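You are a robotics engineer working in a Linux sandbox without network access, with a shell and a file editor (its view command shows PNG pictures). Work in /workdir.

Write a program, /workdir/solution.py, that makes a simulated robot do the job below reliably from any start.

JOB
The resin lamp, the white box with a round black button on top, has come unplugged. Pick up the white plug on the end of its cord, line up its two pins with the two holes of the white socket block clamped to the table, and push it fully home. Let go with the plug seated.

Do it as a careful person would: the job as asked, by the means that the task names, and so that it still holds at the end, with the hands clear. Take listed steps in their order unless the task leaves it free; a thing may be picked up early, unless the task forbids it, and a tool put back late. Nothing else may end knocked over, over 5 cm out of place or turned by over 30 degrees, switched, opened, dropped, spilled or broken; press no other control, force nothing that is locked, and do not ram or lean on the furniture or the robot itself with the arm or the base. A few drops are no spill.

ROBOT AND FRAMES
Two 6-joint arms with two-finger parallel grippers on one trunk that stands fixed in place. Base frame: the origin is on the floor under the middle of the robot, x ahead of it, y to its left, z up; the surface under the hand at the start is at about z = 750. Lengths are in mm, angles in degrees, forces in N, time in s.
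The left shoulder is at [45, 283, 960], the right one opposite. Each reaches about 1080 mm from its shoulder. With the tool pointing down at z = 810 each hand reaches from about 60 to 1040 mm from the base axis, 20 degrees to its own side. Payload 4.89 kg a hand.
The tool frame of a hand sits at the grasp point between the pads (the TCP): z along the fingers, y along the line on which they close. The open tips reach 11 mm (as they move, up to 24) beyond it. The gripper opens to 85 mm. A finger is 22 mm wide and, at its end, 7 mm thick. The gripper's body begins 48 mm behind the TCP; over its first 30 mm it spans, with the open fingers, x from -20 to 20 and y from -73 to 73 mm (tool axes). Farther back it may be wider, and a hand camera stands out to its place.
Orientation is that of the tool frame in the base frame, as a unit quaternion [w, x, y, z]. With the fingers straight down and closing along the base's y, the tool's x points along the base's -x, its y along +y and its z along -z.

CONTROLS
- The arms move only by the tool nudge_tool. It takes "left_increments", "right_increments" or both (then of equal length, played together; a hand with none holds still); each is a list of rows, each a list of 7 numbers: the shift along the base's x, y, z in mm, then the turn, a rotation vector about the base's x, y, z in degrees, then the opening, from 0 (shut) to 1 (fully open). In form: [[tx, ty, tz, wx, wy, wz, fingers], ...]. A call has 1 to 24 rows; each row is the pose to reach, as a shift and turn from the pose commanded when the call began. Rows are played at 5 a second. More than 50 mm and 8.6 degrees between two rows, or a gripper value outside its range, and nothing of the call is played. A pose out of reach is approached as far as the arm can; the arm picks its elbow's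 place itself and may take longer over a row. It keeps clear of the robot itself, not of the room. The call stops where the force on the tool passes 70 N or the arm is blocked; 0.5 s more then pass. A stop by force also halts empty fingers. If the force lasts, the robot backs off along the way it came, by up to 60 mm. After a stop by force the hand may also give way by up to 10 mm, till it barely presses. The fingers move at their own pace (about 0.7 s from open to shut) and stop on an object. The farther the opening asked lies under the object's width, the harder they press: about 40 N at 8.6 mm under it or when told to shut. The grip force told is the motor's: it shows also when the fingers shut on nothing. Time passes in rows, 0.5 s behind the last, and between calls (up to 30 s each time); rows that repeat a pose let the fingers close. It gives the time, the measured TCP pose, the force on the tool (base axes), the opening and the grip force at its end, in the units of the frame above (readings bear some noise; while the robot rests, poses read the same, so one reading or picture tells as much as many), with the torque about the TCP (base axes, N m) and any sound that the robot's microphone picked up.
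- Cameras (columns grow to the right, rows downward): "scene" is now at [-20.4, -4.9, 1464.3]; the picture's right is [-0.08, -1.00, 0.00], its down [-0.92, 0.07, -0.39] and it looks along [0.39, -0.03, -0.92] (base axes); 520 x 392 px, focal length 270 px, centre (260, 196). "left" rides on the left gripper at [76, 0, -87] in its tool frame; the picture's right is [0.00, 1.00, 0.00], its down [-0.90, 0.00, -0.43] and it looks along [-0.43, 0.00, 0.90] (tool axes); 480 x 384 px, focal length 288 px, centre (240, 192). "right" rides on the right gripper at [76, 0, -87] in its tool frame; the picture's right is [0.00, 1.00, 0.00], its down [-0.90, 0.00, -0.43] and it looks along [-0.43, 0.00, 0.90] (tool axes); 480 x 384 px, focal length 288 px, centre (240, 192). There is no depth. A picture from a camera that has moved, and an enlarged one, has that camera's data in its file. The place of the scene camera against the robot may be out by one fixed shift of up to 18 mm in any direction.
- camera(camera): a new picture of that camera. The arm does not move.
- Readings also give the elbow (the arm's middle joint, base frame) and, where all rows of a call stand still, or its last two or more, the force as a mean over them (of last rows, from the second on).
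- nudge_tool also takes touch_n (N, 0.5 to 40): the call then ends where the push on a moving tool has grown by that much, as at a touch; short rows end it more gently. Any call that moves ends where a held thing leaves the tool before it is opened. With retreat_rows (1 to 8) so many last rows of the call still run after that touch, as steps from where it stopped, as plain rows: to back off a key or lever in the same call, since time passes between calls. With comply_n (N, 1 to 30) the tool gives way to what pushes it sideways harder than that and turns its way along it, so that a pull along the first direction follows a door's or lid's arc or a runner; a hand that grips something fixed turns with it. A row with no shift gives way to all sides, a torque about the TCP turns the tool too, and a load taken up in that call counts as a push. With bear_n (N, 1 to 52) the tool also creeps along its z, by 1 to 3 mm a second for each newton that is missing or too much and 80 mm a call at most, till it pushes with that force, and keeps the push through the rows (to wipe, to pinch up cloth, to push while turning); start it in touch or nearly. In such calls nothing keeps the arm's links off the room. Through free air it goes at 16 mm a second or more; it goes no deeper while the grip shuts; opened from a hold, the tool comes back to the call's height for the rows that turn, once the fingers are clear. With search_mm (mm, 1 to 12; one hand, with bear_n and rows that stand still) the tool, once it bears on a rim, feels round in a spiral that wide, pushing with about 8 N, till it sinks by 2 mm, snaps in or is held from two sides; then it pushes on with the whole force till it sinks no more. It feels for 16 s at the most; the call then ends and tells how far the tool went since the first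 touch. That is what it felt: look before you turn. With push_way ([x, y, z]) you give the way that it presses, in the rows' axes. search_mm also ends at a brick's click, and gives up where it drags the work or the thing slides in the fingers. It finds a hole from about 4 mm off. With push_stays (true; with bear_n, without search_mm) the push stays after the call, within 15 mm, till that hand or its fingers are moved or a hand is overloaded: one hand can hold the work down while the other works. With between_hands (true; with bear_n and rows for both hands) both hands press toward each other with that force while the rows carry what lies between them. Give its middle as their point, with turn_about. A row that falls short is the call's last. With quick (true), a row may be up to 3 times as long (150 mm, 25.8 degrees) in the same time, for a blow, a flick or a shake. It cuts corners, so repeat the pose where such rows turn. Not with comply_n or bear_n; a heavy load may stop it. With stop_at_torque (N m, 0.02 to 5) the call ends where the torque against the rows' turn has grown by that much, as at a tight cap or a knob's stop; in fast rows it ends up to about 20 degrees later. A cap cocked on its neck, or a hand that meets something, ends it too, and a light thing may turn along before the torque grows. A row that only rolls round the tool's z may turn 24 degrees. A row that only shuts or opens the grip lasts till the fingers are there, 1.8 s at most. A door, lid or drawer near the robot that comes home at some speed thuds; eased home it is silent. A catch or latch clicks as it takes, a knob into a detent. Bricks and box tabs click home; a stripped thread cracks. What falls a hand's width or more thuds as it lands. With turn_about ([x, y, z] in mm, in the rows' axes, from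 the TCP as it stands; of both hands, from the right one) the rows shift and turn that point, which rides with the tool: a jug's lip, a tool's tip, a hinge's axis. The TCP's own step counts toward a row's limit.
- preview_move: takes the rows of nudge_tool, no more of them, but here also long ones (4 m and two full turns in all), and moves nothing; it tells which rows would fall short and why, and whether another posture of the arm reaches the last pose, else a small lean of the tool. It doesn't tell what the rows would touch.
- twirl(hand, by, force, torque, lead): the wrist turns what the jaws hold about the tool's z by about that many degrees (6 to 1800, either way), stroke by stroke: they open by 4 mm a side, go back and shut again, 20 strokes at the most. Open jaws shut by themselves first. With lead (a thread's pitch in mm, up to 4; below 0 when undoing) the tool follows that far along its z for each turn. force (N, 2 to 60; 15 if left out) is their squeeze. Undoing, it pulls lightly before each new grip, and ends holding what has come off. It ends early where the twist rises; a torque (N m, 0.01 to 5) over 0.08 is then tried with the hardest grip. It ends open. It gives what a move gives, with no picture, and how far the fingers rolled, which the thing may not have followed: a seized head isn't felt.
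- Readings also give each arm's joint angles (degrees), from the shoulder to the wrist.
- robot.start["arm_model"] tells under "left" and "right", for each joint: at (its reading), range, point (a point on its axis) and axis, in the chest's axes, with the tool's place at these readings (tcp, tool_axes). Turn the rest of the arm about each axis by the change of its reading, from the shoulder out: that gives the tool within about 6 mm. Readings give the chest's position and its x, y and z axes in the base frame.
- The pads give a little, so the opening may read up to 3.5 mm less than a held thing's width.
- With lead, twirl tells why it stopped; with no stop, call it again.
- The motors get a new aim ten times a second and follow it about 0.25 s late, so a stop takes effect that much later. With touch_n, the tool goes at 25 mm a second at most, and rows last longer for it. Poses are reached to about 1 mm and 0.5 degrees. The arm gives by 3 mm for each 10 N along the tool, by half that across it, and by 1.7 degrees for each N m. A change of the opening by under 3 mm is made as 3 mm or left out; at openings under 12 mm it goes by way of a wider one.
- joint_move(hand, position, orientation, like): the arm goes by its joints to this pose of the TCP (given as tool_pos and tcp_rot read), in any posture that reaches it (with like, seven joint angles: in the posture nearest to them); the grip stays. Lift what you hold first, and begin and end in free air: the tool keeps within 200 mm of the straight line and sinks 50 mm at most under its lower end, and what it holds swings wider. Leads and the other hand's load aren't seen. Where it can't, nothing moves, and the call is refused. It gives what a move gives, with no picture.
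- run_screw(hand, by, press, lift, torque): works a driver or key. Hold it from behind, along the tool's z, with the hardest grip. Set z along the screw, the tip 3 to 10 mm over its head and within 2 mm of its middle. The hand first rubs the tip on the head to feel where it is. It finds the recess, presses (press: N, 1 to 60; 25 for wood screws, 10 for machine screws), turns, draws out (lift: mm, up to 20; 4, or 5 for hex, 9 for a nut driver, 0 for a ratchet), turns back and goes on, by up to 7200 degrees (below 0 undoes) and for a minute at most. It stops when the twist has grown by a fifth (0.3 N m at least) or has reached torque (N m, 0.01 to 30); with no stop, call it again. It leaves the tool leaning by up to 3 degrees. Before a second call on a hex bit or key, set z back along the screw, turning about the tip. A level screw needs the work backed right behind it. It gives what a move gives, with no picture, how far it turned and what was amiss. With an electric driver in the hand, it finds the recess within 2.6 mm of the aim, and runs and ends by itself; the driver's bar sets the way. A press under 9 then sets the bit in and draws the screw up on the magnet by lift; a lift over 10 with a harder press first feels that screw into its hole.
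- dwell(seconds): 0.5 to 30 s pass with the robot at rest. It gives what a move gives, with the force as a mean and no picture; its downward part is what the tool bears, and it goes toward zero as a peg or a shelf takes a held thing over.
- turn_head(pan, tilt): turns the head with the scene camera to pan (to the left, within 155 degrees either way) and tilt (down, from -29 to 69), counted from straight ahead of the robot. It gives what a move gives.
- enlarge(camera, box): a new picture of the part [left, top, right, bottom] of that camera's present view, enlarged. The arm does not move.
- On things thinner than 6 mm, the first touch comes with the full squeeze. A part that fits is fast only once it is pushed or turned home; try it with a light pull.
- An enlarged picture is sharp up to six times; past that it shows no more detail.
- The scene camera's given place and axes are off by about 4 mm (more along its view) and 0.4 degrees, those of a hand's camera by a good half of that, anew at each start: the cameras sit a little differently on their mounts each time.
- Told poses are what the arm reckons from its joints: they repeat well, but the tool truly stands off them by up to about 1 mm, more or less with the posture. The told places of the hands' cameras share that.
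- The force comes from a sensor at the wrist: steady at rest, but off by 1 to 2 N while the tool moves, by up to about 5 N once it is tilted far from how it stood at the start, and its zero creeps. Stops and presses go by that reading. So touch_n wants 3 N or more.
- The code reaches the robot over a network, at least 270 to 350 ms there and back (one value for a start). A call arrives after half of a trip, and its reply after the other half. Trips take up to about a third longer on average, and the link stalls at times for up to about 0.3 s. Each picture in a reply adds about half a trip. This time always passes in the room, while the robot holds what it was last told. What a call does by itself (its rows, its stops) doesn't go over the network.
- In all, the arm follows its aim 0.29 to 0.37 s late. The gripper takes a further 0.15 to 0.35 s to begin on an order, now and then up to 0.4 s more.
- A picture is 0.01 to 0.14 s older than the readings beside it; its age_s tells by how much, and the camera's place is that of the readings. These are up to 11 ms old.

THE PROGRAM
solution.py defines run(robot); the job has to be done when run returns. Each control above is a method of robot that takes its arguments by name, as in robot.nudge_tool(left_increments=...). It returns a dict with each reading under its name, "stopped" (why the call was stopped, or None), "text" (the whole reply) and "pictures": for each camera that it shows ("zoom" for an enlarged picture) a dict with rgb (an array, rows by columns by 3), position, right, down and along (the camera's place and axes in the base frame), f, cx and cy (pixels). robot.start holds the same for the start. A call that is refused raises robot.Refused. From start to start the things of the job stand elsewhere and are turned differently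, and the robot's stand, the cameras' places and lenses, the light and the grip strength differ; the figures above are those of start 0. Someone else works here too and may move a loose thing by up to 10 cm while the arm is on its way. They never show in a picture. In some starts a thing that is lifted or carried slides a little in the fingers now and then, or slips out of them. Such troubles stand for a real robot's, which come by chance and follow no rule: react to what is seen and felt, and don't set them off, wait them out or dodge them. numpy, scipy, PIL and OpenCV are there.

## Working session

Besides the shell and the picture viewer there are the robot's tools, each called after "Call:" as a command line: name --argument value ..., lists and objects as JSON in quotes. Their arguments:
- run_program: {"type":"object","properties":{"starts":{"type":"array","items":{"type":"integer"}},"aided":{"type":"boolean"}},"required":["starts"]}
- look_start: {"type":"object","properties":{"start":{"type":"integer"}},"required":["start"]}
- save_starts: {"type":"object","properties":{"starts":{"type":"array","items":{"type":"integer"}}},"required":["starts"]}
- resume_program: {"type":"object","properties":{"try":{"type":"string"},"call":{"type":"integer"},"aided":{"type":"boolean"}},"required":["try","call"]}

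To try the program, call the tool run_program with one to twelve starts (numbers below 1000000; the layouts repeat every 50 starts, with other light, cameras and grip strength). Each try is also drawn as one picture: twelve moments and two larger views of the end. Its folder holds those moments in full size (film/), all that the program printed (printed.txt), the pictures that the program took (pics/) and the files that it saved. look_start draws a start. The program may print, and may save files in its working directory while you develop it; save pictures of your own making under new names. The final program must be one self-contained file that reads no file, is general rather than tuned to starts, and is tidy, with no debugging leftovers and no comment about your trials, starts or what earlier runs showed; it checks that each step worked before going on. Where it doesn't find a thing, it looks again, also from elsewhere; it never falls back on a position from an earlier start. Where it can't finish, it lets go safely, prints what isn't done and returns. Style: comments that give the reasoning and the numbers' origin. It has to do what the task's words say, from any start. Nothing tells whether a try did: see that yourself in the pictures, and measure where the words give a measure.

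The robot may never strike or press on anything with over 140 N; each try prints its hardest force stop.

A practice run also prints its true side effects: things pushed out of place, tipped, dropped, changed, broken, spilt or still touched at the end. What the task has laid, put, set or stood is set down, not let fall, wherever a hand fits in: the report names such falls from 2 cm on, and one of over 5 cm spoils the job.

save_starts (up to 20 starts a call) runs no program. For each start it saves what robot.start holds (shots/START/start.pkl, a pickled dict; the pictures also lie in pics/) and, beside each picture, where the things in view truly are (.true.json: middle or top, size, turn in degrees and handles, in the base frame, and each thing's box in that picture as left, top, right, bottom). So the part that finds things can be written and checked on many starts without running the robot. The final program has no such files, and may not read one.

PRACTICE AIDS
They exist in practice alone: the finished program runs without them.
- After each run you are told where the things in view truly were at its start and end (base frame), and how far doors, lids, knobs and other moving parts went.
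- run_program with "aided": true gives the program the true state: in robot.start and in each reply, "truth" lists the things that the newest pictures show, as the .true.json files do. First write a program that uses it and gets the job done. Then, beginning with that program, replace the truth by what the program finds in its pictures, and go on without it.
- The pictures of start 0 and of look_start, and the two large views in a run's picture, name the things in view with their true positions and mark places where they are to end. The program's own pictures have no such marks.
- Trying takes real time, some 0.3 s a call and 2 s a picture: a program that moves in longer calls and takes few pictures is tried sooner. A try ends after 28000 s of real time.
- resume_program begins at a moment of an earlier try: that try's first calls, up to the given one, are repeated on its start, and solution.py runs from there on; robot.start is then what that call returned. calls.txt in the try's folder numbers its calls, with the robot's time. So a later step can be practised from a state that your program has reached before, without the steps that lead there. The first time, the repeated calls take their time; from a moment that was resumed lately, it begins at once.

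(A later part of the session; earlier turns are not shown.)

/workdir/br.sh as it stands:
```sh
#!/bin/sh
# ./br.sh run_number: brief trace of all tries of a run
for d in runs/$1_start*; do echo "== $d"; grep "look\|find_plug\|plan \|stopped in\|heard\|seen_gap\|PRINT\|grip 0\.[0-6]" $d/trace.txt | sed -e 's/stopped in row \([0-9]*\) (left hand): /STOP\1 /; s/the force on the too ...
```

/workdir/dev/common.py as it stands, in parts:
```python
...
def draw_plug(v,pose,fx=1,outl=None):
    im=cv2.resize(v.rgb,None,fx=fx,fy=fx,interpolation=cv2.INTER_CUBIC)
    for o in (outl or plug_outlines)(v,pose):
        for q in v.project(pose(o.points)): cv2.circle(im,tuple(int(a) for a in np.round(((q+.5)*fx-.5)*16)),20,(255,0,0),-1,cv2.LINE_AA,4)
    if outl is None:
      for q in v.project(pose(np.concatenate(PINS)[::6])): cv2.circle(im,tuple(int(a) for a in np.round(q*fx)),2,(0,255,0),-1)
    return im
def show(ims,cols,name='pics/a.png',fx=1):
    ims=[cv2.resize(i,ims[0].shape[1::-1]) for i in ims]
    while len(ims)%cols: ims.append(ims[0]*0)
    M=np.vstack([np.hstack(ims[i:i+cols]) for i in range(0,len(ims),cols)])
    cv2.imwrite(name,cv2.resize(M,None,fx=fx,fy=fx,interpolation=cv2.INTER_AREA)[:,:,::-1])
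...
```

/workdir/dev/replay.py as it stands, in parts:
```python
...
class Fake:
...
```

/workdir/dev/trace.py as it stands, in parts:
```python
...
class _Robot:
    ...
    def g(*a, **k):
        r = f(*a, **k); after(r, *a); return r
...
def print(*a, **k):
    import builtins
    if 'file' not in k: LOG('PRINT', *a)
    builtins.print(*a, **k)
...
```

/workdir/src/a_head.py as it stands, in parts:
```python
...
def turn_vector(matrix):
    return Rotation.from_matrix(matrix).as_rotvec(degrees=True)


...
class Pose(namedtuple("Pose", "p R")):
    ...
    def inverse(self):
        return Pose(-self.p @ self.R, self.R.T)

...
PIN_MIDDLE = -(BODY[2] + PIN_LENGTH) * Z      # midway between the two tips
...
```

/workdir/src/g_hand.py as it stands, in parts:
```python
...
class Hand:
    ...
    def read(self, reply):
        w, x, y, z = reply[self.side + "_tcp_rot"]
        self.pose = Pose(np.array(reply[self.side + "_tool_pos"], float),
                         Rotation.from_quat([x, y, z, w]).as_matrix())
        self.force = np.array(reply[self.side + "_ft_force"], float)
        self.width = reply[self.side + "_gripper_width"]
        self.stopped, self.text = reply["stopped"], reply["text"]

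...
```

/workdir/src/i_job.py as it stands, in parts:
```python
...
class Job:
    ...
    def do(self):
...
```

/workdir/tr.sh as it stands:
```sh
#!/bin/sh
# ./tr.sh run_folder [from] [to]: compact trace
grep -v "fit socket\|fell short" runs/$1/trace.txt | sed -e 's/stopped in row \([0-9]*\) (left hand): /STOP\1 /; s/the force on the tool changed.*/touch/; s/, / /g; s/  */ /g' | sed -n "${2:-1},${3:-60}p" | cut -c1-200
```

```bash
cd /workdir
./br.sh 014 22 | grep -v "look .* 0\.[0-5]"; ./tr.sh 014_start5 11 45 | grep -v "^ *[0-9.]* #.*{'touch_n': [67]} .*[0-9] $"
```

```text
== runs/014_start10
 30.5 look [534. 42. 781.] 0.99
 55.9 found [533.2 41.7 780.9] hd-164.7 z[ 1. -0.1] 0.95
 55.9 plan caught False 312 bulge -118 w 40.0 62.0 cost 12.5 0.0 tips [16. 0. -5.4] pick [ 4.1 -13.5 -164.7] place [-15. 0. 89.9] cord 0 True
 110.2 #58 l 10 {'touch_n': 7} [304.6 79.6 836.5] F [-0.9 0.1 -1.3] w 40.0 44.9 STOP9 touch
 113.7 #61 l 8 {'bear_n': 40 } [305.0 80.0 823.9] F [-7.6 6.6 39.1] w 40.0 44.8 ['heard: snap']
 118.6 seen_gap -0.04
 118.6 PRINT The plug is home.
== runs/014_start18
 35.7 look [338. 174. 782.] 0.99
 62.5 found [338.2 174.2 780.7] hd-99.6 z[ 0.5 -0. ] 0.97
 62.5 plan caught False 318 bulge -97 w 40.0 62.0 cost 8.0 0.0 tips [-17.4 0. -6. ] pick [ 0. 0.5 -99.6] place [ 0. -0. 90.] cord 0 True
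 113.3 grip 0.67 slid [ 5.5 0. -6. ] [ -0.2 -63.6 -0.4] tips [ 0.3 32. 20.3] tilt [ 0.6 -50.8] hd 90.1 side
 127.5 #64 l 10 {'touch_n': 7} [255.4 91.2 834.3] F [0.1 -2.6 -1.7] w 40.0 35.7 STOP9 touch
 136.1 seen_gap 4.58
 144.1 #73 l 11 {'touch_n': 5} [255.9 111.0 844.9] F [-0.3 -0.5 1.9] w 0.0 28.7 STOP11 touch
 146.8 #74 l 8 {'bear_n': 42 } [255.6 111.9 840.7] F [-7.0 9.5 42.7] w 0.0 26.6 ['heard: snap']
 150.9 seen_gap -0.3
 150.9 PRINT The plug is home.
== runs/014_start24
 34.4 look [ 492. -163. 781.] 0.88
 64.1 found [ 491. -163.1 779.2] hd-33.9 z[12.2 17.7] 0.92
 64.1 plan caught False 306 bulge 78 w 36.0 50.0 cost 4.0 0.0 tips [ 0. 0. -6.] pick [ -18.1 12.5 -123.9] place [-0. -0. -0.1] cord 0 True
 122.8 #58 l 10 {'touch_n': 7} [255.4 59.6 836.0] F [1.3 1.7 0.2] w 36.0 39.6 STOP9 touch
 126.6 #61 l 8 {'bear_n': 40 } [255.4 59.8 822.7] F [-6.0 8.8 38.7] w 36.0 40.0 ['heard: snap']
 132.3 seen_gap -0.48
 132.3 PRINT The plug is home.
== runs/014_start5
 31.3 look [354. 27. 776.] 0.99
 57.2 found [352.7 27.4 775.8] hd-91.6 z[-32.2 0.9] 0.97
 57.2 plan caught False 318 bulge -109 w 40.0 48.0 cost 24.5 19.0 tips [18.9 0. -1.2] pick [-16.8 -33. -96.2] place [15. -0. 89.9] cord 0 True
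 118.6 #64 l 10 {'touch_n': 7} [305.9 122.5 845.7] F [-1.8 -1.4 0.3] w 40.0 42.8 STOP5 touch
 123.2 #65 l 8 {'bear_n': 15  'search_mm': 4} [304.4 122.8 833.0] F [-0.5 -1.4 0.2] w 40.0 43.5 STOP8 it sank and bears again or is held from two sides; the comm ['the le
 123.2 grip 0.69 slid [-2.3 0.2 -0.7] [ 1.7 7. -0.1] tips [ -0.7 -4.5 -12.6] tilt [0.2 5.6] hd 90.6 side
 137.0 #78 l 10 {'touch_n': 7} [305.9 124.0 845.5] F [-0.3 -0.6 -0.1] w 40.0 43.2 STOP6 touch
 140.2 #79 l 8 {'bear_n': 15  'search_mm': 4} [305.7 124.6 835.0] F [-0.7 -0.8 2.0] w 40.0 43.5 STOP8 it sank and bears again or is held from two sides; the comm ['the le
 148.5 seen_gap 4.93
 156.8 #88 l 11 {'touch_n': 5} [305.8 109.5 844.9] F [0.2 -0.1 0.8] w 0.0 35.3 STOP11 touch
 159.3 #89 l 8 {'bear_n': 42 } [306.2 108.6 840.8] F [-8.8 1.9 39.5] w 0.0 33.8 ['heard: snap']
 163.3 seen_gap -0.41
 163.3 PRINT The plug is home.
 83.7 grip 0.92 slid [-0.4 -0.3 -1.3] [1. 1. 0.] tips [ 64.2 -80.8 38.7] tilt [-32.9 0.1] hd -91.0 
 93.7 grip 0.96 slid [-1.2 0.5 -1.7] [ 0.4 0.1 -1.1] tips [89.2 0.2 38.8] tilt [-0.8 -1.1] hd 88.8 
 99.2 grip 0.92 slid [-1.3 0.7 -2. ] [-0.1 0.1 -1.4] tips [ 0.2 0.2 10.3] tilt [-0.3 0.2] hd 89.9 
 106.9 grip 0.73 slid [-1.4 0.4 -1.9] [1.4 2. 0. ] tips [-0.3 -1. 10.4] tilt [1.1 2.2] hd 91.3 side
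 109.7 #55 l 2 {'touch_n': 14} [305.6 122.3 850.4] F [-0.2 -1.3 -0.1] T [0.11 0.04 0.01] w 40.0 43.3 
 109.7 grip 0.82 slid [-0.5 0.5 -2.4] [ 0.4 -0.2 -0.7] tips [0.6 1.2 2.9] tilt [-1.1 -2.2] hd 89.1 side
 112.4 #58 l 2 {'touch_n': 14} [305.9 122.7 851.3] F [-0.7 -0.8 -0.6] T [0.06 -0.03 -0.04] w 40.0 43.3 
 112.4 grip 0.72 slid [-1.1 0.9 -1.8] [ 1.2 2.4 -0.2] tips [-0.8 -2.4 4.9] tilt [0.9 2.6] hd 90.2 side
 115.3 #61 l 2 {'touch_n': 14} [305.8 122.9 850.8] F [-1.0 -1.2 -0.4] T [0.12 -0.08 -0.03] w 40.0 42.8 
 115.3 grip 0.8 slid [-1. 0.7 -1.8] [ 1.3 2.3 -0.2] tips [0.3 0.2 3.8] tilt [-0.1 0.1] hd 90.1 side
 118.6 #64 l 10 {'touch_n': 7} [305.9 122.5 845.7] F [-1.8 -1.4 0.3] T [0.01 -0.07 -0.04] w 40.0 42.8 STOP5 touch
 123.2 #65 l 8 {'bear_n': 15 'push_way': [0 0 -1] 'search_mm': 4} [304.4 122.8 833.0] F [-0.5 -1.4 0.2] T [0.04 -0.08 0.0] w 40.0 43.5 STOP8 it sank and bears again or is held from two sides; the comm
 123.2 grip 0.69 slid [-2.3 0.2 -0.7] [ 1.7 7. -0.1] tips [ -0.7 -4.5 -12.6] tilt [0.2 5.6] hd 90.6 side
 126.0 #68 l 2 {} [304.6 122.6 835.3] F [-0.9 -1.3 -6.1] T [0.08 -0.16 -0.04] w 40.0 43.2 
 127.8 #69 l 2 {'touch_n': 14} [305.0 121.9 852.8] F [-0.9 -1.3 -0.2] T [0.09 -0.05 -0.05] w 40.0 43.5 
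 127.8 grip 0.73 slid [-1. 0.6 -1.8] [1.4 1.9 0. ] tips [-0.3 4.1 4.9] tilt [-0.3 -5.2] hd 90.0 side
 130.7 #72 l 2 {'touch_n': 14} [306.1 122.7 850.6] F [-0.4 -1.0 -0.2] T [0.08 -0.01 -0.03] w 40.0 43.8 
 130.7 grip 0.77 slid [-0.1 0.6 -2.7] [-0.1 -1.2 -0.9] tips [1.4 2.4 2.9] tilt [-1.6 -2.9] hd 89.0 side
 133.6 #75 l 2 {'touch_n': 14} [305.7 122.6 851.8] F [-0.8 -1.6 -0.7] T [0.18 -0.05 -0.04] w 40.0 43.1 
 133.6 grip 0.72 slid [ 0.3 0.5 -3.2] [-0.3 -2.5 -0.8] tips [0. 0.8 4.1] tilt [-0.3 -1.5] hd 90.0 side
 137.0 #78 l 10 {'touch_n': 7} [305.9 124.0 845.5] F [-0.3 -0.6 -0.1] T [0.15 -0.01 -0.01] w 40.0 43.2 STOP6 touch
 140.2 #79 l 8 {'bear_n': 15 'push_way': [0 0 -1] 'search_mm': 4} [305.7 124.6 835.0] F [-0.7 -0.8 2.0] T [0.16 -0.07 0.01] w 40.0 43.5 STOP8 it sank and bears again or is held from two sides; the com
 140.2 grip 0.71 slid [-1.9 0.5 -0.9] [ 1. 6. -0.3] tips [ -0.7 -3.7 -10.2] tilt [1. 6.7] hd 90.6 side
 144.2 #82 l 8 {'bear_n': 40 'push_way': [0 0 -1]} [305.5 123.9 830.7] F [-9.6 5.9 38.1] T [0.15 0.26 -0.13] w 40.0 42.8 
 148.5 seen_gap 4.93
 153.6 #87 l 15 {} [305.9 109.6 871.3] F [-0.4 0.5 -0.3] T [-0.06 -0.06 0.01] w 0.0 34.8 
 156.8 #88 l 11 {'touch_n': 5} [305.8 109.5 844.9] F [0.2 -0.1 0.8] T [0.0 0.04 0.02] w 0.0 35.3 STOP11 touch
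 159.3 #89 l 8 {'bear_n': 42 'push_way': [0 0 -1]} [306.2 108.6 840.8] F [-8.8 1.9 39.5] T [0.03 0.23 0.01] w 0.0 33.8 ['heard: snap']
 161.3 #90 l 5 {} [305.4 110.9 882.2] F [0.4 -0.2 -0.2] T [0.03 0.06 -0.01] w 0.0 34.5 
 163.3 seen_gap -0.41
 163.3 PRINT The plug is home.
```

```bash
cd /workdir && cat > dev/t_grip.py <<'E'
"""python dev/t_grip.py folder n n ..: draws the n-th check_grip results of a replay"""
exec(open('dev/replay.py').read())
want=[int(a) for a in sys.argv[2:]]; ims=[]; n=[0]; last=[None]
_fit=fit
def fit(o,p,views,*a):
    if o is outlines_with_pins: last[0]=views
    return _fit(o,p,views,*a)
_cg=Job.check_grip
def cg(j,g):
    r=_cg(j,g); P=j.hand.pose@j.held; d=g.tool@j.held
    print(n[0],round(r,2),d.p,turn_vector(d.R),'tips',j.socket.inverse()(P(PIN_MIDDLE)),[round(_fit(outlines_with_pins,P,[v],(0.8,),[.01]*6)[1],2) for v in last[0]])
    if n[0] in want:
        for v in last[0]: ims.append(draw_plug(v,P,1,outlines_with_pins))
    n[0]+=1; return r
Job.check_grip=cg
try: Job(Fake('runs/'+sys.argv[1])).do()
except End: pass
if ims: show(ims,2)
E
python dev/t_grip.py 014_start18 4 5; cp pics/a.png pics/b.png; python dev/t_grip.py 014_start5 5 6
```

```text
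0 0.8 [ 0.04 -0.04 -0.15] [-0.   -0.7   0.15] tips [ 81.85  62.87 -42.87] [0.79]
1 0.79 [ 0.24 -0.16 -1.07] [ 0.04 -1.69  0.11] tips [81.95 62.62 38.79] [0.79]
2 0.78 [ 0.97  0.1  -0.57] [-0.16 -1.29 -0.86] tips [89.31 -0.18 40.41] [0.76]
3 0.77 [ 1.32  0.35 -0.23] [-0.5  -1.44 -1.08] tips [0.52 0.57 9.56] [0.77]
4 0.67 [ 5.5   0.04 -6.02] [ -0.25 -63.6   -0.38] tips [ 0.28 31.98 20.32] [0.6, 0.76]
5 0.83 [ 1.92 -0.37 -0.23] [-0.21  0.01 -0.75] tips [  0.17 -15.49  16.75] [0.82, 0.86]
6 0.74 [ 1.16 -0.24 -0.77] [-0.76  1.97 -0.6 ] tips [ 0.48 -2.39  4.03] [0.65, 0.89]
7 0.76 [ 0.81  0.23 -0.45] [-0.58  2.32 -0.7 ] tips [-0.6   0.38  3.44] [0.69, 0.86]
8 0.71 [ 0.41  0.02 -0.36] [ 0.08  2.9  -0.28] tips [-0.43 -1.6  -6.28] [0.63, 0.82]
0 0.86 [-0.2  -0.44 -0.73] [ 1.69 -0.79  0.16] tips [ 63.77 -82.16 -42.32] [0.87]
1 0.92 [-0.37 -0.31 -1.29] [1.04 0.98 0.05] tips [ 64.18 -80.8   38.68] [0.93]
2 0.96 [-1.17  0.52 -1.71] [ 0.38  0.08 -1.08] tips [89.22  0.17 38.83] [0.96]
3 0.92 [-1.3   0.72 -1.96] [-0.08  0.07 -1.42] tips [ 0.22  0.19 10.3 ] [0.92]
4 0.73 [-1.36  0.44 -1.91] [1.42 2.04 0.03] tips [-0.27 -0.96 10.38] [0.85, 0.59]
5 0.82 [-0.47  0.54 -2.39] [ 0.38 -0.24 -0.7 ] tips [0.61 1.22 2.92] [0.9, 0.73]
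6 0.72 [-1.14  0.93 -1.76] [ 1.21  2.42 -0.24] tips [-0.82 -2.43  4.93] [0.8, 0.59]
7 0.8 [-1.03  0.65 -1.82] [ 1.26  2.3  -0.21] tips [0.26 0.18 3.77] [0.91, 0.63]
8 0.69 [-2.3   0.17 -0.68] [ 1.71  6.99 -0.07] tips [ -0.72  -4.51 -12.57] [0.63, 0.78]
9 0.73 [-1.02  0.65 -1.84] [1.39 1.85 0.02] tips [-0.34  4.06  4.85] [0.86, 0.57]
10 0.77 [-0.05  0.59 -2.68] [-0.13 -1.17 -0.93] tips [1.4  2.4  2.91] [0.83, 0.72]
11 0.72 [ 0.3   0.5  -3.21] [-0.31 -2.45 -0.83] tips [0.02 0.76 4.14] [0.86, 0.54]
12 0.71 [-1.91  0.48 -0.92] [ 1.03  5.95 -0.33] tips [ -0.67  -3.74 -10.19] [0.73, 0.66]
```

View /workdir/pics/b.png

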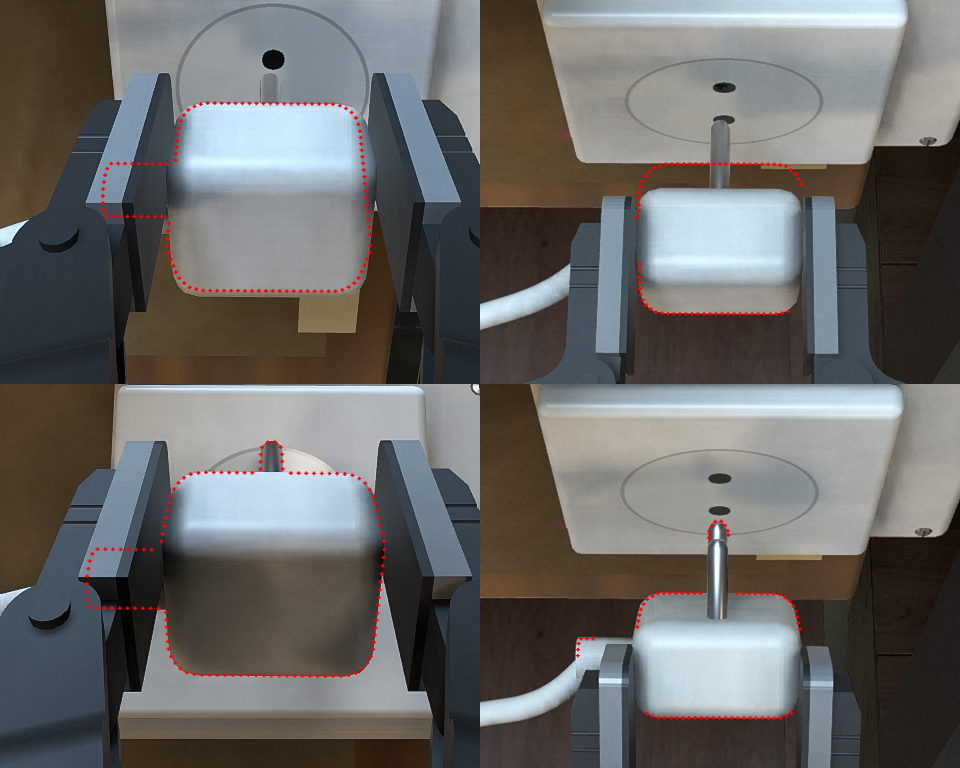

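View /workdir/pics/a.png

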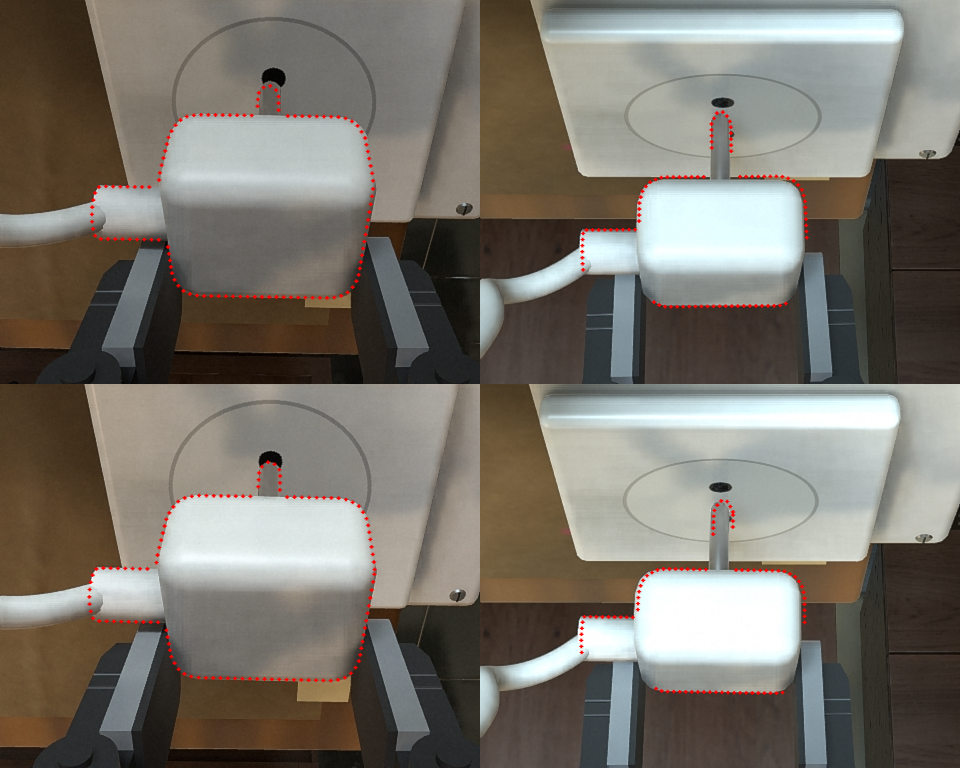

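```bash
cd /workdir && wc -l src/* && cat src/a_head.py src/b_view.py src/c_socket.py src/d_plug.py
```

```text
  116 src/a_head.py
  186 src/b_view.py
   68 src/c_socket.py
  146 src/d_plug.py
   53 src/e_cord.py
   77 src/f_room.py
   95 src/g_hand.py
  170 src/h_plan.py
  337 src/i_job.py
 1248 total
"""Plug the resin lamp's plug into the socket block.

The left hand finds the socket and the plug, picks the plug up, carries it low
over the table and pushes it home. The right hand is a second pair of eyes: it
looks at the plug and the holes from the side. Places are found by fitting the
things' outlines to the edges in the pictures. Lengths in mm, angles in degrees.
"""
import functools
import itertools
from collections import namedtuple

import cv2
import numpy as np
from scipy import ndimage
from scipy.spatial import KDTree
from scipy.spatial.transform import Rotation

X, Y, Z = np.eye(3)
TABLE_Z = 750.0                      # from the task sheet; refined by the socket's height

# The plug, measured in close-ups. Its frame lies in the middle of the body:
# x along the line of the pins, the cord leaves at -y, the pins point to -z.
BODY = np.array([18.0, 20.0, 12.0])  # half sizes
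ROUNDING = 6.2
SLEEVE_RADIUS = 5.4                  # the strain relief round the cord
CORD_END = np.array([0.0, -34.0, 2.0])
PIN_X, PIN_RADIUS, PIN_LENGTH = 9.5, 2.4, 19.0

# The socket, measured likewise. Its frame lies between the holes, on the face:
# y along the holes, x toward the block's short end, which faces the table.
RING_RADIUS, HOLE_RADIUS = 24.85, 2.86
FACE_HEIGHT = 43.0
SOCKET_BOXES = (((-41, -41, -43), (41, 41, 0)),      # face plate
                ((-65, -49, -43), (45, 49, -9)))     # block under it

DOWN = np.diag([-1.0, 1.0, -1.0])    # fingers down, closing along the base's y


# ---------------------------------------------------------------- geometry

def turn(vector):
    """Rotation matrix (or matrices) of a rotation vector in degrees."""
    return Rotation.from_rotvec(vector, degrees=True).as_matrix()


def turn_vector(matrix):
    return Rotation.from_matrix(matrix).as_rotvec(degrees=True)


def unit(vectors):
    return vectors / np.maximum(np.linalg.norm(vectors, axis=-1, keepdims=True), 1e-9)


def heading(vector):
    return np.degrees(np.arctan2(vector[1], vector[0]))


def wrap(angle):
    return (angle + 180) % 360 - 180


def grid(*axes):
    """All combinations of the axes' values, one to a row."""
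    return np.stack(np.meshgrid(*axes, indexing="ij"), -1).reshape(-1, len(axes)).astype(float)


def circle(radius, count):
    angle = np.linspace(0, 2 * np.pi, count, endpoint=False)
    return radius * np.stack([np.cos(angle), np.sin(angle), 0 * angle], 1)


def box_points(low, high, step):
    """Points on the surface of a box, no farther apart than step."""
    points = grid(*[np.linspace(a, b, int(np.ceil((b - a) / step)) + 1) for a, b in zip(low, high)])
    return points[(np.isclose(points, low) | np.isclose(points, high)).any(1)]


class Pose(namedtuple("Pose", "p R")):
    """A frame: its place p and the matrix R of its axes."""

    def __call__(self, points):
        return np.asarray(points) @ self.R.T + self.p

    def __matmul__(self, other):
        return Pose(self(other.p), self.R @ other.R)

    def inverse(self):
        return Pose(-self.p @ self.R, self.R.T)

    def moved(self, shift, rotation=(0, 0, 0)):
        """Shifted, and turned about its own origin; both in the parent's axes."""
        return Pose(self.p + shift, turn(rotation) @ self.R)

    def gap(self, other):
        """Distance and angle to another pose."""
        return np.linalg.norm(self.p - other.p), np.linalg.norm(turn_vector(self.R @ other.R.T))


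def plug_parts():
    """The convex parts of the plug (body, sleeve, two pins) as clouds of corner points."""
    up, round_ = grid(*[np.linspace(0, np.pi / 2, 5)] * 2).T
    corner = np.stack([np.cos(round_) * np.cos(up), np.sin(round_) * np.cos(up), np.sin(up)], 1)
    body = np.concatenate([sign * (BODY - ROUNDING + ROUNDING * corner)
                           for sign in grid(*[(-1, 1)] * 3)])
    rim = circle(SLEEVE_RADIUS, 20)[:, [0, 2, 1]] + CORD_END
    pin = np.concatenate([circle(radius, 12) - (BODY[2] + length) * Z for radius, length in
                          ((PIN_RADIUS, 0), (PIN_RADIUS, PIN_LENGTH - 2.5), (1.2, PIN_LENGTH))])
    return (np.unique(body.round(3), axis=0), np.concatenate([rim, rim * [1, 0, 1] - BODY * Y]),
            (pin - PIN_X * X, pin + PIN_X * X))


BODY_POINTS, SLEEVE_POINTS, PINS = plug_parts()
PIN_MIDDLE = -(BODY[2] + PIN_LENGTH) * Z      # midway between the two tips
PLUG_POINTS = np.concatenate([box_points(-BODY, BODY, 6), SLEEVE_POINTS[::2], *PINS])
PLUG_BOX = PLUG_POINTS.min(0), PLUG_POINTS.max(0)


# ---------------------------------------------------------------- pictures

class View:
    """One picture with its camera.

    mount is the camera's deviation from its told place, in its own axes (three
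    shifts, three angles). Views of one camera share the array, so that a fit
    which improves it improves them all.
    """

    def __init__(self, picture, mount):
        self.rgb = picture["rgb"]
        axes = np.stack([picture[name] for name in ("right", "down", "along")], 1)
        self.told = Pose(np.array(picture["position"], float), Rotation.from_matrix(axes).as_matrix())
        self.mount = mount
        self.f = picture["f"]
        self.centre = np.array([picture["cx"], picture["cy"]]) - 0.5    # of pixel middles
        self.size = np.array(self.rgb.shape[1::-1])
        # On a log scale an edge is as strong in shadow as in light.
        self.log = cv2.GaussianBlur(np.log(self.rgb.astype(np.float32) + 25), (0, 0), 0.9)
        self.grain = float(np.median(np.linalg.norm(self.log[:, 2:] - self.log[:, :-2], axis=2)))
        self.unhidden = np.ones(self.rgb.shape[:2], np.uint8)

    @property
    def camera(self):
        return self.told @ Pose(self.mount[:3], turn(self.mount[3:]))

    def project(self, points):
        camera = self.camera
        seen = (points - camera.p) @ camera.R
        return self.centre + self.f * seen[..., :2] / np.maximum(seen[..., 2:], 1.0)

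    def scale(self, points):
        """Pixels per mm at these points."""
        camera = self.camera
        return self.f / ((points - camera.p) @ camera.R[:, 2])

    def hide(self, frame, boxes):
        """Disregard the pixels that these boxes, grown by 1.5 mm, cover."""
        for low, high in np.array(boxes, float):
            corners = self.project(frame(grid(*zip(low - 1.5, high + 1.5))))
            cv2.fillConvexPoly(self.unhidden, cv2.convexHull(corners.astype(np.int32)), 0)
        return self

    def shows(self, pixels, margin=0):
        inside = np.clip(pixels, margin, self.size - 1 - margin)
        column, row = np.moveaxis(inside.astype(int), -1, 0)
        return (inside == pixels).all(-1) & (self.unhidden[row, column] > 0)

    def plan(self, image, centre, reach, step):
        """The image as seen from above on a level square; rows along x, columns along y."""
        line = np.arange(-reach, reach + step / 2, step)
        points = (grid(line, line, (0,)) + centre).reshape(len(line), len(line), 3)
        pixels = self.project(points)
        return sample(image, pixels), self.shows(pixels), points


def sample(image, pixels):
    return cv2.remap(image, pixels.astype(np.float32), None, cv2.INTER_LINEAR,
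                     borderMode=cv2.BORDER_REPLICATE)


def disc_mean(image, inner, outer):
    """Mean of the image over a ring (radii in pixels) round each pixel."""
    line = np.arange(-int(outer), int(outer) + 1)
    radius = np.hypot(*np.meshgrid(line, line))
    kernel = ((radius >= inner) & (radius <= outer)).astype(np.float32)
    return cv2.filter2D(image.astype(np.float32), -1, kernel / kernel.sum(), borderType=cv2.BORDER_REPLICATE)


def peaks(score, spacing, count):
    """Indices of the highest local maxima, best first."""
    found = np.argwhere((score == ndimage.maximum_filter(score, spacing)) & (score > 0))
    return [tuple(i) for i in found[np.argsort(-score[tuple(found.T)])][:count]]


def whiteness(view):
    """0 on the brown table, 1 on white plastic: they differ most in blue."""
    blue = view.log[..., 2]
    return np.clip((blue - np.percentile(blue, 45)) / 0.7, 0, 1).astype(np.float32)


def nearest_edges(view, pixels, normals, reach, line):
    """Search along each normal for an edge (or, with line, for a thin dark line).

    Returns its offset in pixels and a weight from 0 (only grain) to 1.
    """
    steps = np.arange(-reach - 2, reach + 3.0)
    across = normals[:, ::-1] * [1, -1]
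    profile = sum(sample(view.log, (pixels + k * across)[:, None] + steps[:, None] * normals[:, None])
                  for k in (-2, 0, 2)) / 3
    if line:
        grey = ndimage.gaussian_filter1d(profile.sum(2), 1.2, axis=1)
        strength = 3 * np.maximum(grey[:, 2:] + grey[:, :-2] - 2 * grey[:, 1:-1], 0)
    else:
        strength = np.linalg.norm(profile[:, 2:] - profile[:, :-2], axis=2)
    before, here, after = strength[:, :-2], strength[:, 1:-1], strength[:, 2:]
    steps = steps[2:-2]
    floor = 3 * view.grain
    # Strength saturates, so that a faint edge nearby can beat a glaring one far off.
    merit = here / (here + floor) * ((here >= before) & (here >= after))
    best = np.argmax(merit * np.exp(-0.5 * (steps / reach) ** 2), axis=1)
    before, here, after, merit = (a[np.arange(len(best)), best] for a in (before, here, after, merit))
    fraction = np.clip(0.5 * (before - after) / (before - 2 * here + after - 1e-9), -0.5, 0.5)
    return steps[best] + fraction, np.clip((merit - 0.2) / 0.4, 0, 1)


# Points of a model that should lie on edges, with their normals in the picture.
Outline = namedtuple("Outline", "points normals line")


def outline_of(view, pose, cloud, spacing):
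    """Evenly spaced points on the silhouette of a convex part, and that polygon."""
    pixels = view.project(pose(cloud))
    hull = cv2.convexHull(pixels.astype(np.float32), returnPoints=False)[:, 0]
    ring = np.append(hull, hull[0])
    sides = np.diff(pixels[ring], axis=0)
    length = np.append(0, np.cumsum(np.linalg.norm(sides, axis=1)))
    at = np.arange(0.5 * spacing, length[-1], spacing)
    points = np.stack([np.interp(at, length, column) for column in cloud[ring].T], 1)
    normals = unit(sides[np.searchsorted(length, at) - 1])[:, ::-1] * [1, -1]
    return Outline(points, normals, False), pixels[hull]


def visible_part(view, pose, outline, covers=()):
    """The outline without the points that the picture doesn't show or that lie in or near the covering polygons."""
    pixels = view.project(pose(outline.points))
    keep = view.shows(pixels, 4)
    for polygon in covers:
        inward = unit(np.roll(polygon, -1, 0) - polygon)[:, ::-1] * [-1, 1]
        keep &= (pixels @ inward.T - (polygon * inward).sum(1)).min(1) < -3
    return Outline(outline.points[keep], outline.normals[keep], outline.line)


def fit(outlines_of, pose, views, reaches, pose_spread, mount_spread=None):
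    """Move a model until its outlines lie on the pictures' edges.

    reaches (mm) say how far each round searches. pose_spread is what is known
    beforehand (standard deviations of three shifts and three angles); with
    mount_spread the views' common camera mount is fitted too. Returns the pose
    and the share of the outline that lies on edges.
    """
    mount = views[0].mount
    first_pose, first_mount = pose, mount.copy()
    known = 1 / np.concatenate([pose_spread, () if mount_spread is None else mount_spread]) ** 2

    def changed(change):
        if mount_spread is not None:
            mount[:] = first_mount + change[6:]
        return first_pose.moved(change[:3], change[3:6])

    change, support = np.zeros(len(known)), 0.0
    for reach in reaches:
        pose = changed(change)
        matches = []
        for view in views:
            scale = view.scale(pose.p)
            for outline in outlines_of(view, pose):
                if len(outline.points):
                    pixels = view.project(pose(outline.points))
                    offset, weight = nearest_edges(view, pixels, outline.normals,
                                                   max(2, round(reach * scale)), outline.line)
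                    matches.append((view, outline, pixels + offset[:, None] * outline.normals, scale, weight))
        if not matches:
            return pose, 0.0

        def misses(change):
            pose = changed(change)
            return np.concatenate([((view.project(pose(outline.points)) - edge) * outline.normals).sum(1) / scale
                                   for view, outline, edge, scale, _ in matches])

        weight = np.concatenate([match[-1] for match in matches])
        miss = misses(change)
        slope = np.stack([(misses(change + 0.01 * e) - miss) / 0.01 for e in np.eye(len(change))], 1)
        step = np.zeros(len(change))
        for width in (1, 0.5, 0.35, 0.25, 0.25):
            # Stray edges lose their say as the width shrinks. A true edge counts as good
            # to 0.3 mm: it is sharper than that, but neighbours share their errors.
            say = weight / (1 + ((miss + slope @ step) / (width * reach)) ** 2) ** 2 / 0.3 ** 2
            step = -np.linalg.solve(slope.T @ (slope * say[:, None]) + np.diag(known),
                                    slope.T @ (say * miss) + known * change)
        change = change + step
        support = float(np.mean(weight * (np.abs(miss + slope @ step) < 0.35)))
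    return changed(change), support


# ---------------------------------------------------------------- the socket

def socket_outlines(view, pose):
    """The printed ring and the rims of the two holes."""
    found = []
    for points, line in ((circle(RING_RADIUS, 72), True),
                         (circle(HOLE_RADIUS, 16) + PIN_X * Y, False),
                         (circle(HOLE_RADIUS, 16) - PIN_X * Y, False)):
        pixels = view.project(pose(points))
        normals = unit(np.roll(pixels, -1, 0) - np.roll(pixels, 1, 0))[:, ::-1] * [1, -1]
        found.append(visible_part(view, pose, Outline(points, normals, line)))
    return found


def socket_candidates(view):
    """White patches of the block's size in a wide picture, likeliest first."""
    step = 4.0
    white, shown, points = view.plan(whiteness(view), [500, 0, TABLE_Z + FACE_HEIGHT], 700, step)
    white = white * shown
    score = disc_mean(white, 0, 40 / step) - disc_mean(white, 70 / step, 90 / step)
    return [points[i] for i in peaks(score, 15, 6) if score[i] > 0.25]


def find_face(view, guess, reach):
    """The socket's pose to about a millimetre from one close picture, or None."""
    step = 0.5
    grey, shown, points = view.plan(view.log.mean(2), guess, reach + 70, step)
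    # How much darker each pixel is than its surroundings, for features up to 9 mm wide.
    dark = cv2.morphologyEx(grey, cv2.MORPH_BLACKHAT, np.ones((19, 19), np.uint8)) * shown
    thin = np.minimum(cv2.morphologyEx(grey, cv2.MORPH_BLACKHAT, np.ones((7, 7), np.uint8)) * shown, 0.08)
    r = RING_RADIUS / step
    ring = disc_mean(thin, r - 1.5, r + 1.5) - np.maximum(disc_mean(thin, r + 4, r + 8),
                                                         disc_mean(thin, r - 8, r - 4))
    ring *= np.linalg.norm(points - guess, axis=2) <= reach
    hole = disc_mean(dark, 0, 2 / step)
    angles = np.arange(0, 180.0, 2)
    around = circle(PIN_X / step, 2 * len(angles))[:, :2]
    best, best_score = None, 0.0
    for index in peaks(ring, 9, 4):
        darkness = ndimage.map_coordinates(hole, (index + around).T, order=1).reshape(2, -1)
        # One hole is enough, as the cord may lie over the other.
        k = np.argmax(darkness.sum(0))
        score = ring[index] * darkness[:, k].sum()
        if ring[index] > 0.008 and darkness[:, k].max() > 0.4 and score > best_score:
            best, best_score = Pose(points[index], turn((angles[k] - 90) * Z)), score
    return best


def short_end_forward(face, views):
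    """The socket's pose with x toward the block's short end: the long end is white 55 mm out."""
    strip = grid(np.linspace(50, 60, 4), np.linspace(-40, 40, 17), (-9,))
    poses = face, face.moved(np.zeros(3), 180 * Z)
    return min(poses, key=lambda pose: sum(sample(whiteness(view), view.project(pose(strip))[None]).mean()
                                           for view in views))



def box_distance(points, low, high):
    """Distance of each point from a box; below zero inside."""
    outside = np.maximum(low - points, points - high)
    return np.linalg.norm(np.maximum(outside, 0), axis=-1) + np.minimum(outside.max(-1), 0)


def clearance(socket, points):
    """Distance of each point from the table and the socket block."""
    local = socket.inverse()(points)
    return np.min([local[..., 2] + FACE_HEIGHT] + [box_distance(local, *box) for box in SOCKET_BOXES], 0)

# ---------------------------------------------------------------- the plug

EDGE_DIRECTIONS = 12
SURE_SUPPORT = 0.85                  # no need to look for a better fit than this
FREE = [5, 5, 5, 15, 15, 15]         # spread of a pose that the pictures alone decide
GOOD_SUPPORT = 0.6                   # a true fit has 0.7 to 1 of its outline on edges, a false one under 0.5


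def plug_outlines(view, pose, parts=(BODY_POINTS, SLEEVE_POINTS)):
    """The silhouettes of the plug's parts, less where they overlap."""
    found = [outline_of(view, pose, cloud, 1.5 * view.scale(pose.p)) for cloud in parts]
    return [visible_part(view, pose, outline, [polygon for other, polygon in found if other is not outline])
            for outline, _ in found]


def body_outline(view, pose):
    return plug_outlines(view, pose, [BODY_POINTS])


def outlines_with_pins(view, pose):
    return plug_outlines(view, pose, [BODY_POINTS, SLEEVE_POINTS, *PINS])


def plug_candidates(view, socket):
    """White lumps of the plug's size in a wide picture from above, likeliest first."""
    step, reach = 3.0, 420.0         # the cord, about 300 mm long, starts 180 mm from the socket
    white, shown, points = view.hide(socket, SOCKET_BOXES).plan(whiteness(view), socket.p - 15 * Z, reach, step)
    white = white * shown
    # The darker half of the surroundings counts, since the lamp may be close by.
    radius = np.hypot(*np.mgrid[-12:13, -12:13]) * step
    around = ndimage.percentile_filter(white, 55, footprint=np.abs(radius - 34) < step / 2)
    score = disc_mean(white, 0, 17 / step) - around - 0.5 * disc_mean(white, 28 / step, 40 / step)
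    score[np.linalg.norm(points - socket.p, axis=2) > reach] = 0
    return [points[i] for i in peaks(score, 19, 8) if score[i] > 0.1]


def edge_maps(view, pixel):
    """For each edge direction, a map (one cell to pixel pixels) of how clear an edge lies nearby."""
    gx, gy = (cv2.Sobel(view.log, cv2.CV_32F, *order) / 4 for order in ((1, 0), (0, 1)))
    size = tuple((view.size / pixel).astype(int))
    spread = cv2.getStructuringElement(cv2.MORPH_ELLIPSE, (2 * int(pixel) + 1,) * 2)
    maps = []
    for cos, sin, _ in circle(1, 2 * EDGE_DIRECTIONS)[:EDGE_DIRECTIONS]:
        across = np.linalg.norm(cos * gx + sin * gy, axis=2)
        along = np.linalg.norm(cos * gy - sin * gx, axis=2)
        strength = np.maximum(across - 2 * along - 2 * view.grain, 0).astype(np.float32)
        clear = cv2.dilate(strength / (strength + 12 * view.grain), spread)
        small = cv2.GaussianBlur(cv2.resize(clear, size, interpolation=cv2.INTER_AREA), (0, 0), 1.0)
        maps.append(np.pad(small, 1))
    return np.array(maps)


def body_edges(view, centre, turns):
    """For each of many turns of the body: points on the six straight edges of its silhouette.

    Returns their pixels relative to the centre's, their direction's number and their weight.
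    """
    eye = (view.camera.p - centre) @ turns
    inner, along = BODY - ROUNDING, np.linspace(-0.9, 0.9, 4)
    points = []
    for axis, side in itertools.product(np.eye(3), (-1, 1)):
        touch = 0
        for _ in range(3):           # where the plane through the eye touches the rounded edge
            normal = side * unit(np.cross(axis, eye - touch))
            touch = np.sign(normal) * inner + ROUNDING * normal
        points.append(touch[:, None] + along[:, None] * inner * axis)
    pixels = view.project(np.einsum("nij,enkj->neki", turns, np.array(points)) + centre)
    side = pixels[:, :, -1] - pixels[:, :, 0]
    direction = np.round(np.arctan2(-side[..., 0], side[..., 1]) / np.pi * EDGE_DIRECTIONS).astype(int)
    length = np.linalg.norm(side, axis=2)
    return ((pixels - view.project(centre)).reshape(len(turns), -1, 2),
            np.repeat(direction % EDGE_DIRECTIONS, len(along), 1),
            np.repeat(length / length.sum(1, keepdims=True), len(along), 1) / len(along))


def rough_poses(views, centres, turns, count):
    """Of all these places and turns of the body, the few distinct ones that match the edges best."""
    middle = centres.mean(0)
    score = np.zeros((len(centres), len(turns)))
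    for view in views:
        pixel = 1.2 * view.scale(middle)
        maps = edge_maps(view, pixel)
        offsets, direction, weight = body_edges(view, middle, turns)
        for row, centre in zip(score, centres):
            at = (view.project(centre) + offsets * (view.scale(centre) / view.scale(middle))) / pixel + 1
            u, v = (np.clip(at[..., k].astype(int), 0, maps.shape[2 - k] - 1) for k in (0, 1))
            row += (maps[direction, v, u] * weight).sum(1)
    found = []
    for index in np.argsort(-score, axis=None)[:600]:
        i, j = np.unravel_index(index, score.shape)
        # The bare body looks the same after a half turn about any of its axes.
        if all(np.linalg.norm(centres[i] - pose.p) > 5 or np.abs((turns[j] * pose.R).sum(0)).min() < 0.95
               for pose in found):
            found.append(Pose(centres[i], turns[j]))
            if len(found) == count:
                break
    return found


@functools.lru_cache(maxsize=None)
def all_turns(step):
    """The body's turns, about step degrees apart, without those that look alike."""
    turns = []
    for tilt in np.arange(0, 90.1, step):
        for way in circle(tilt, max(1, round(360 * np.sin(np.radians(tilt)) / step))):
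            turns += [turn(way) @ turn(spin * Z) for spin in np.arange(0, 180, step)]
    return np.array(turns)


def by_whiteness(views, centres):
    """These places, first those where the body's core is white, and its surroundings least so, in all views."""
    score = 0
    for view in views:
        shrink = 1.5 * view.scale(centres.mean(0))
        white = cv2.resize(whiteness(view), None, fx=1 / shrink, fy=1 / shrink, interpolation=cv2.INTER_AREA)
        lump = disc_mean(white, 0, 19 / 1.5) - 0.7 * disc_mean(white, 25 / 1.5, 31 / 1.5)
        score = score + ndimage.map_coordinates(lump, (view.project(centres) / shrink).T[::-1], order=1)
    return centres[np.argsort(-score)]


def best_of(fits):
    return max(fits, key=lambda found: found[1])


def find_body(views, centres):
    """The body's pose at one of these places, and its support."""
    centres = by_whiteness(views, centres)
    # Whiteness is a quick guide on the table, but none where the plug lies on something white.
    for part in (centres[:250], centres[:3000]):
        body, support = best_of(fit(body_outline, pose, views, (4, 3, 2, 1.5, 0.8), FREE)
                                for pose in rough_poses(views, part, all_turns(15), 5))
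        if support > SURE_SUPPORT:
            break
    return body, support


def find_plug(views, guess, table_z):
    """The plug's pose from close pictures taken from several sides, and its support."""
    line = np.arange(-20, 21, 2.5)
    body, _ = find_body(views, guess + grid(line, line, np.arange(-28, 29, 4)))
    # Only the sleeve, which sits off the middle, and the table, which the pins
    # cannot be under, tell the body's four look-alike turns apart.
    poses = [body] + [body @ Pose(np.zeros(3), turn(180 * axis)) for axis in (X, Y, Z)]
    poses = [pose for pose in poses if pose(PLUG_POINTS)[:, 2].min() > table_z - 5] or poses
    return best_of(fit(plug_outlines, pose, views, (0.8, 0.6), FREE) for pose in poses)
```

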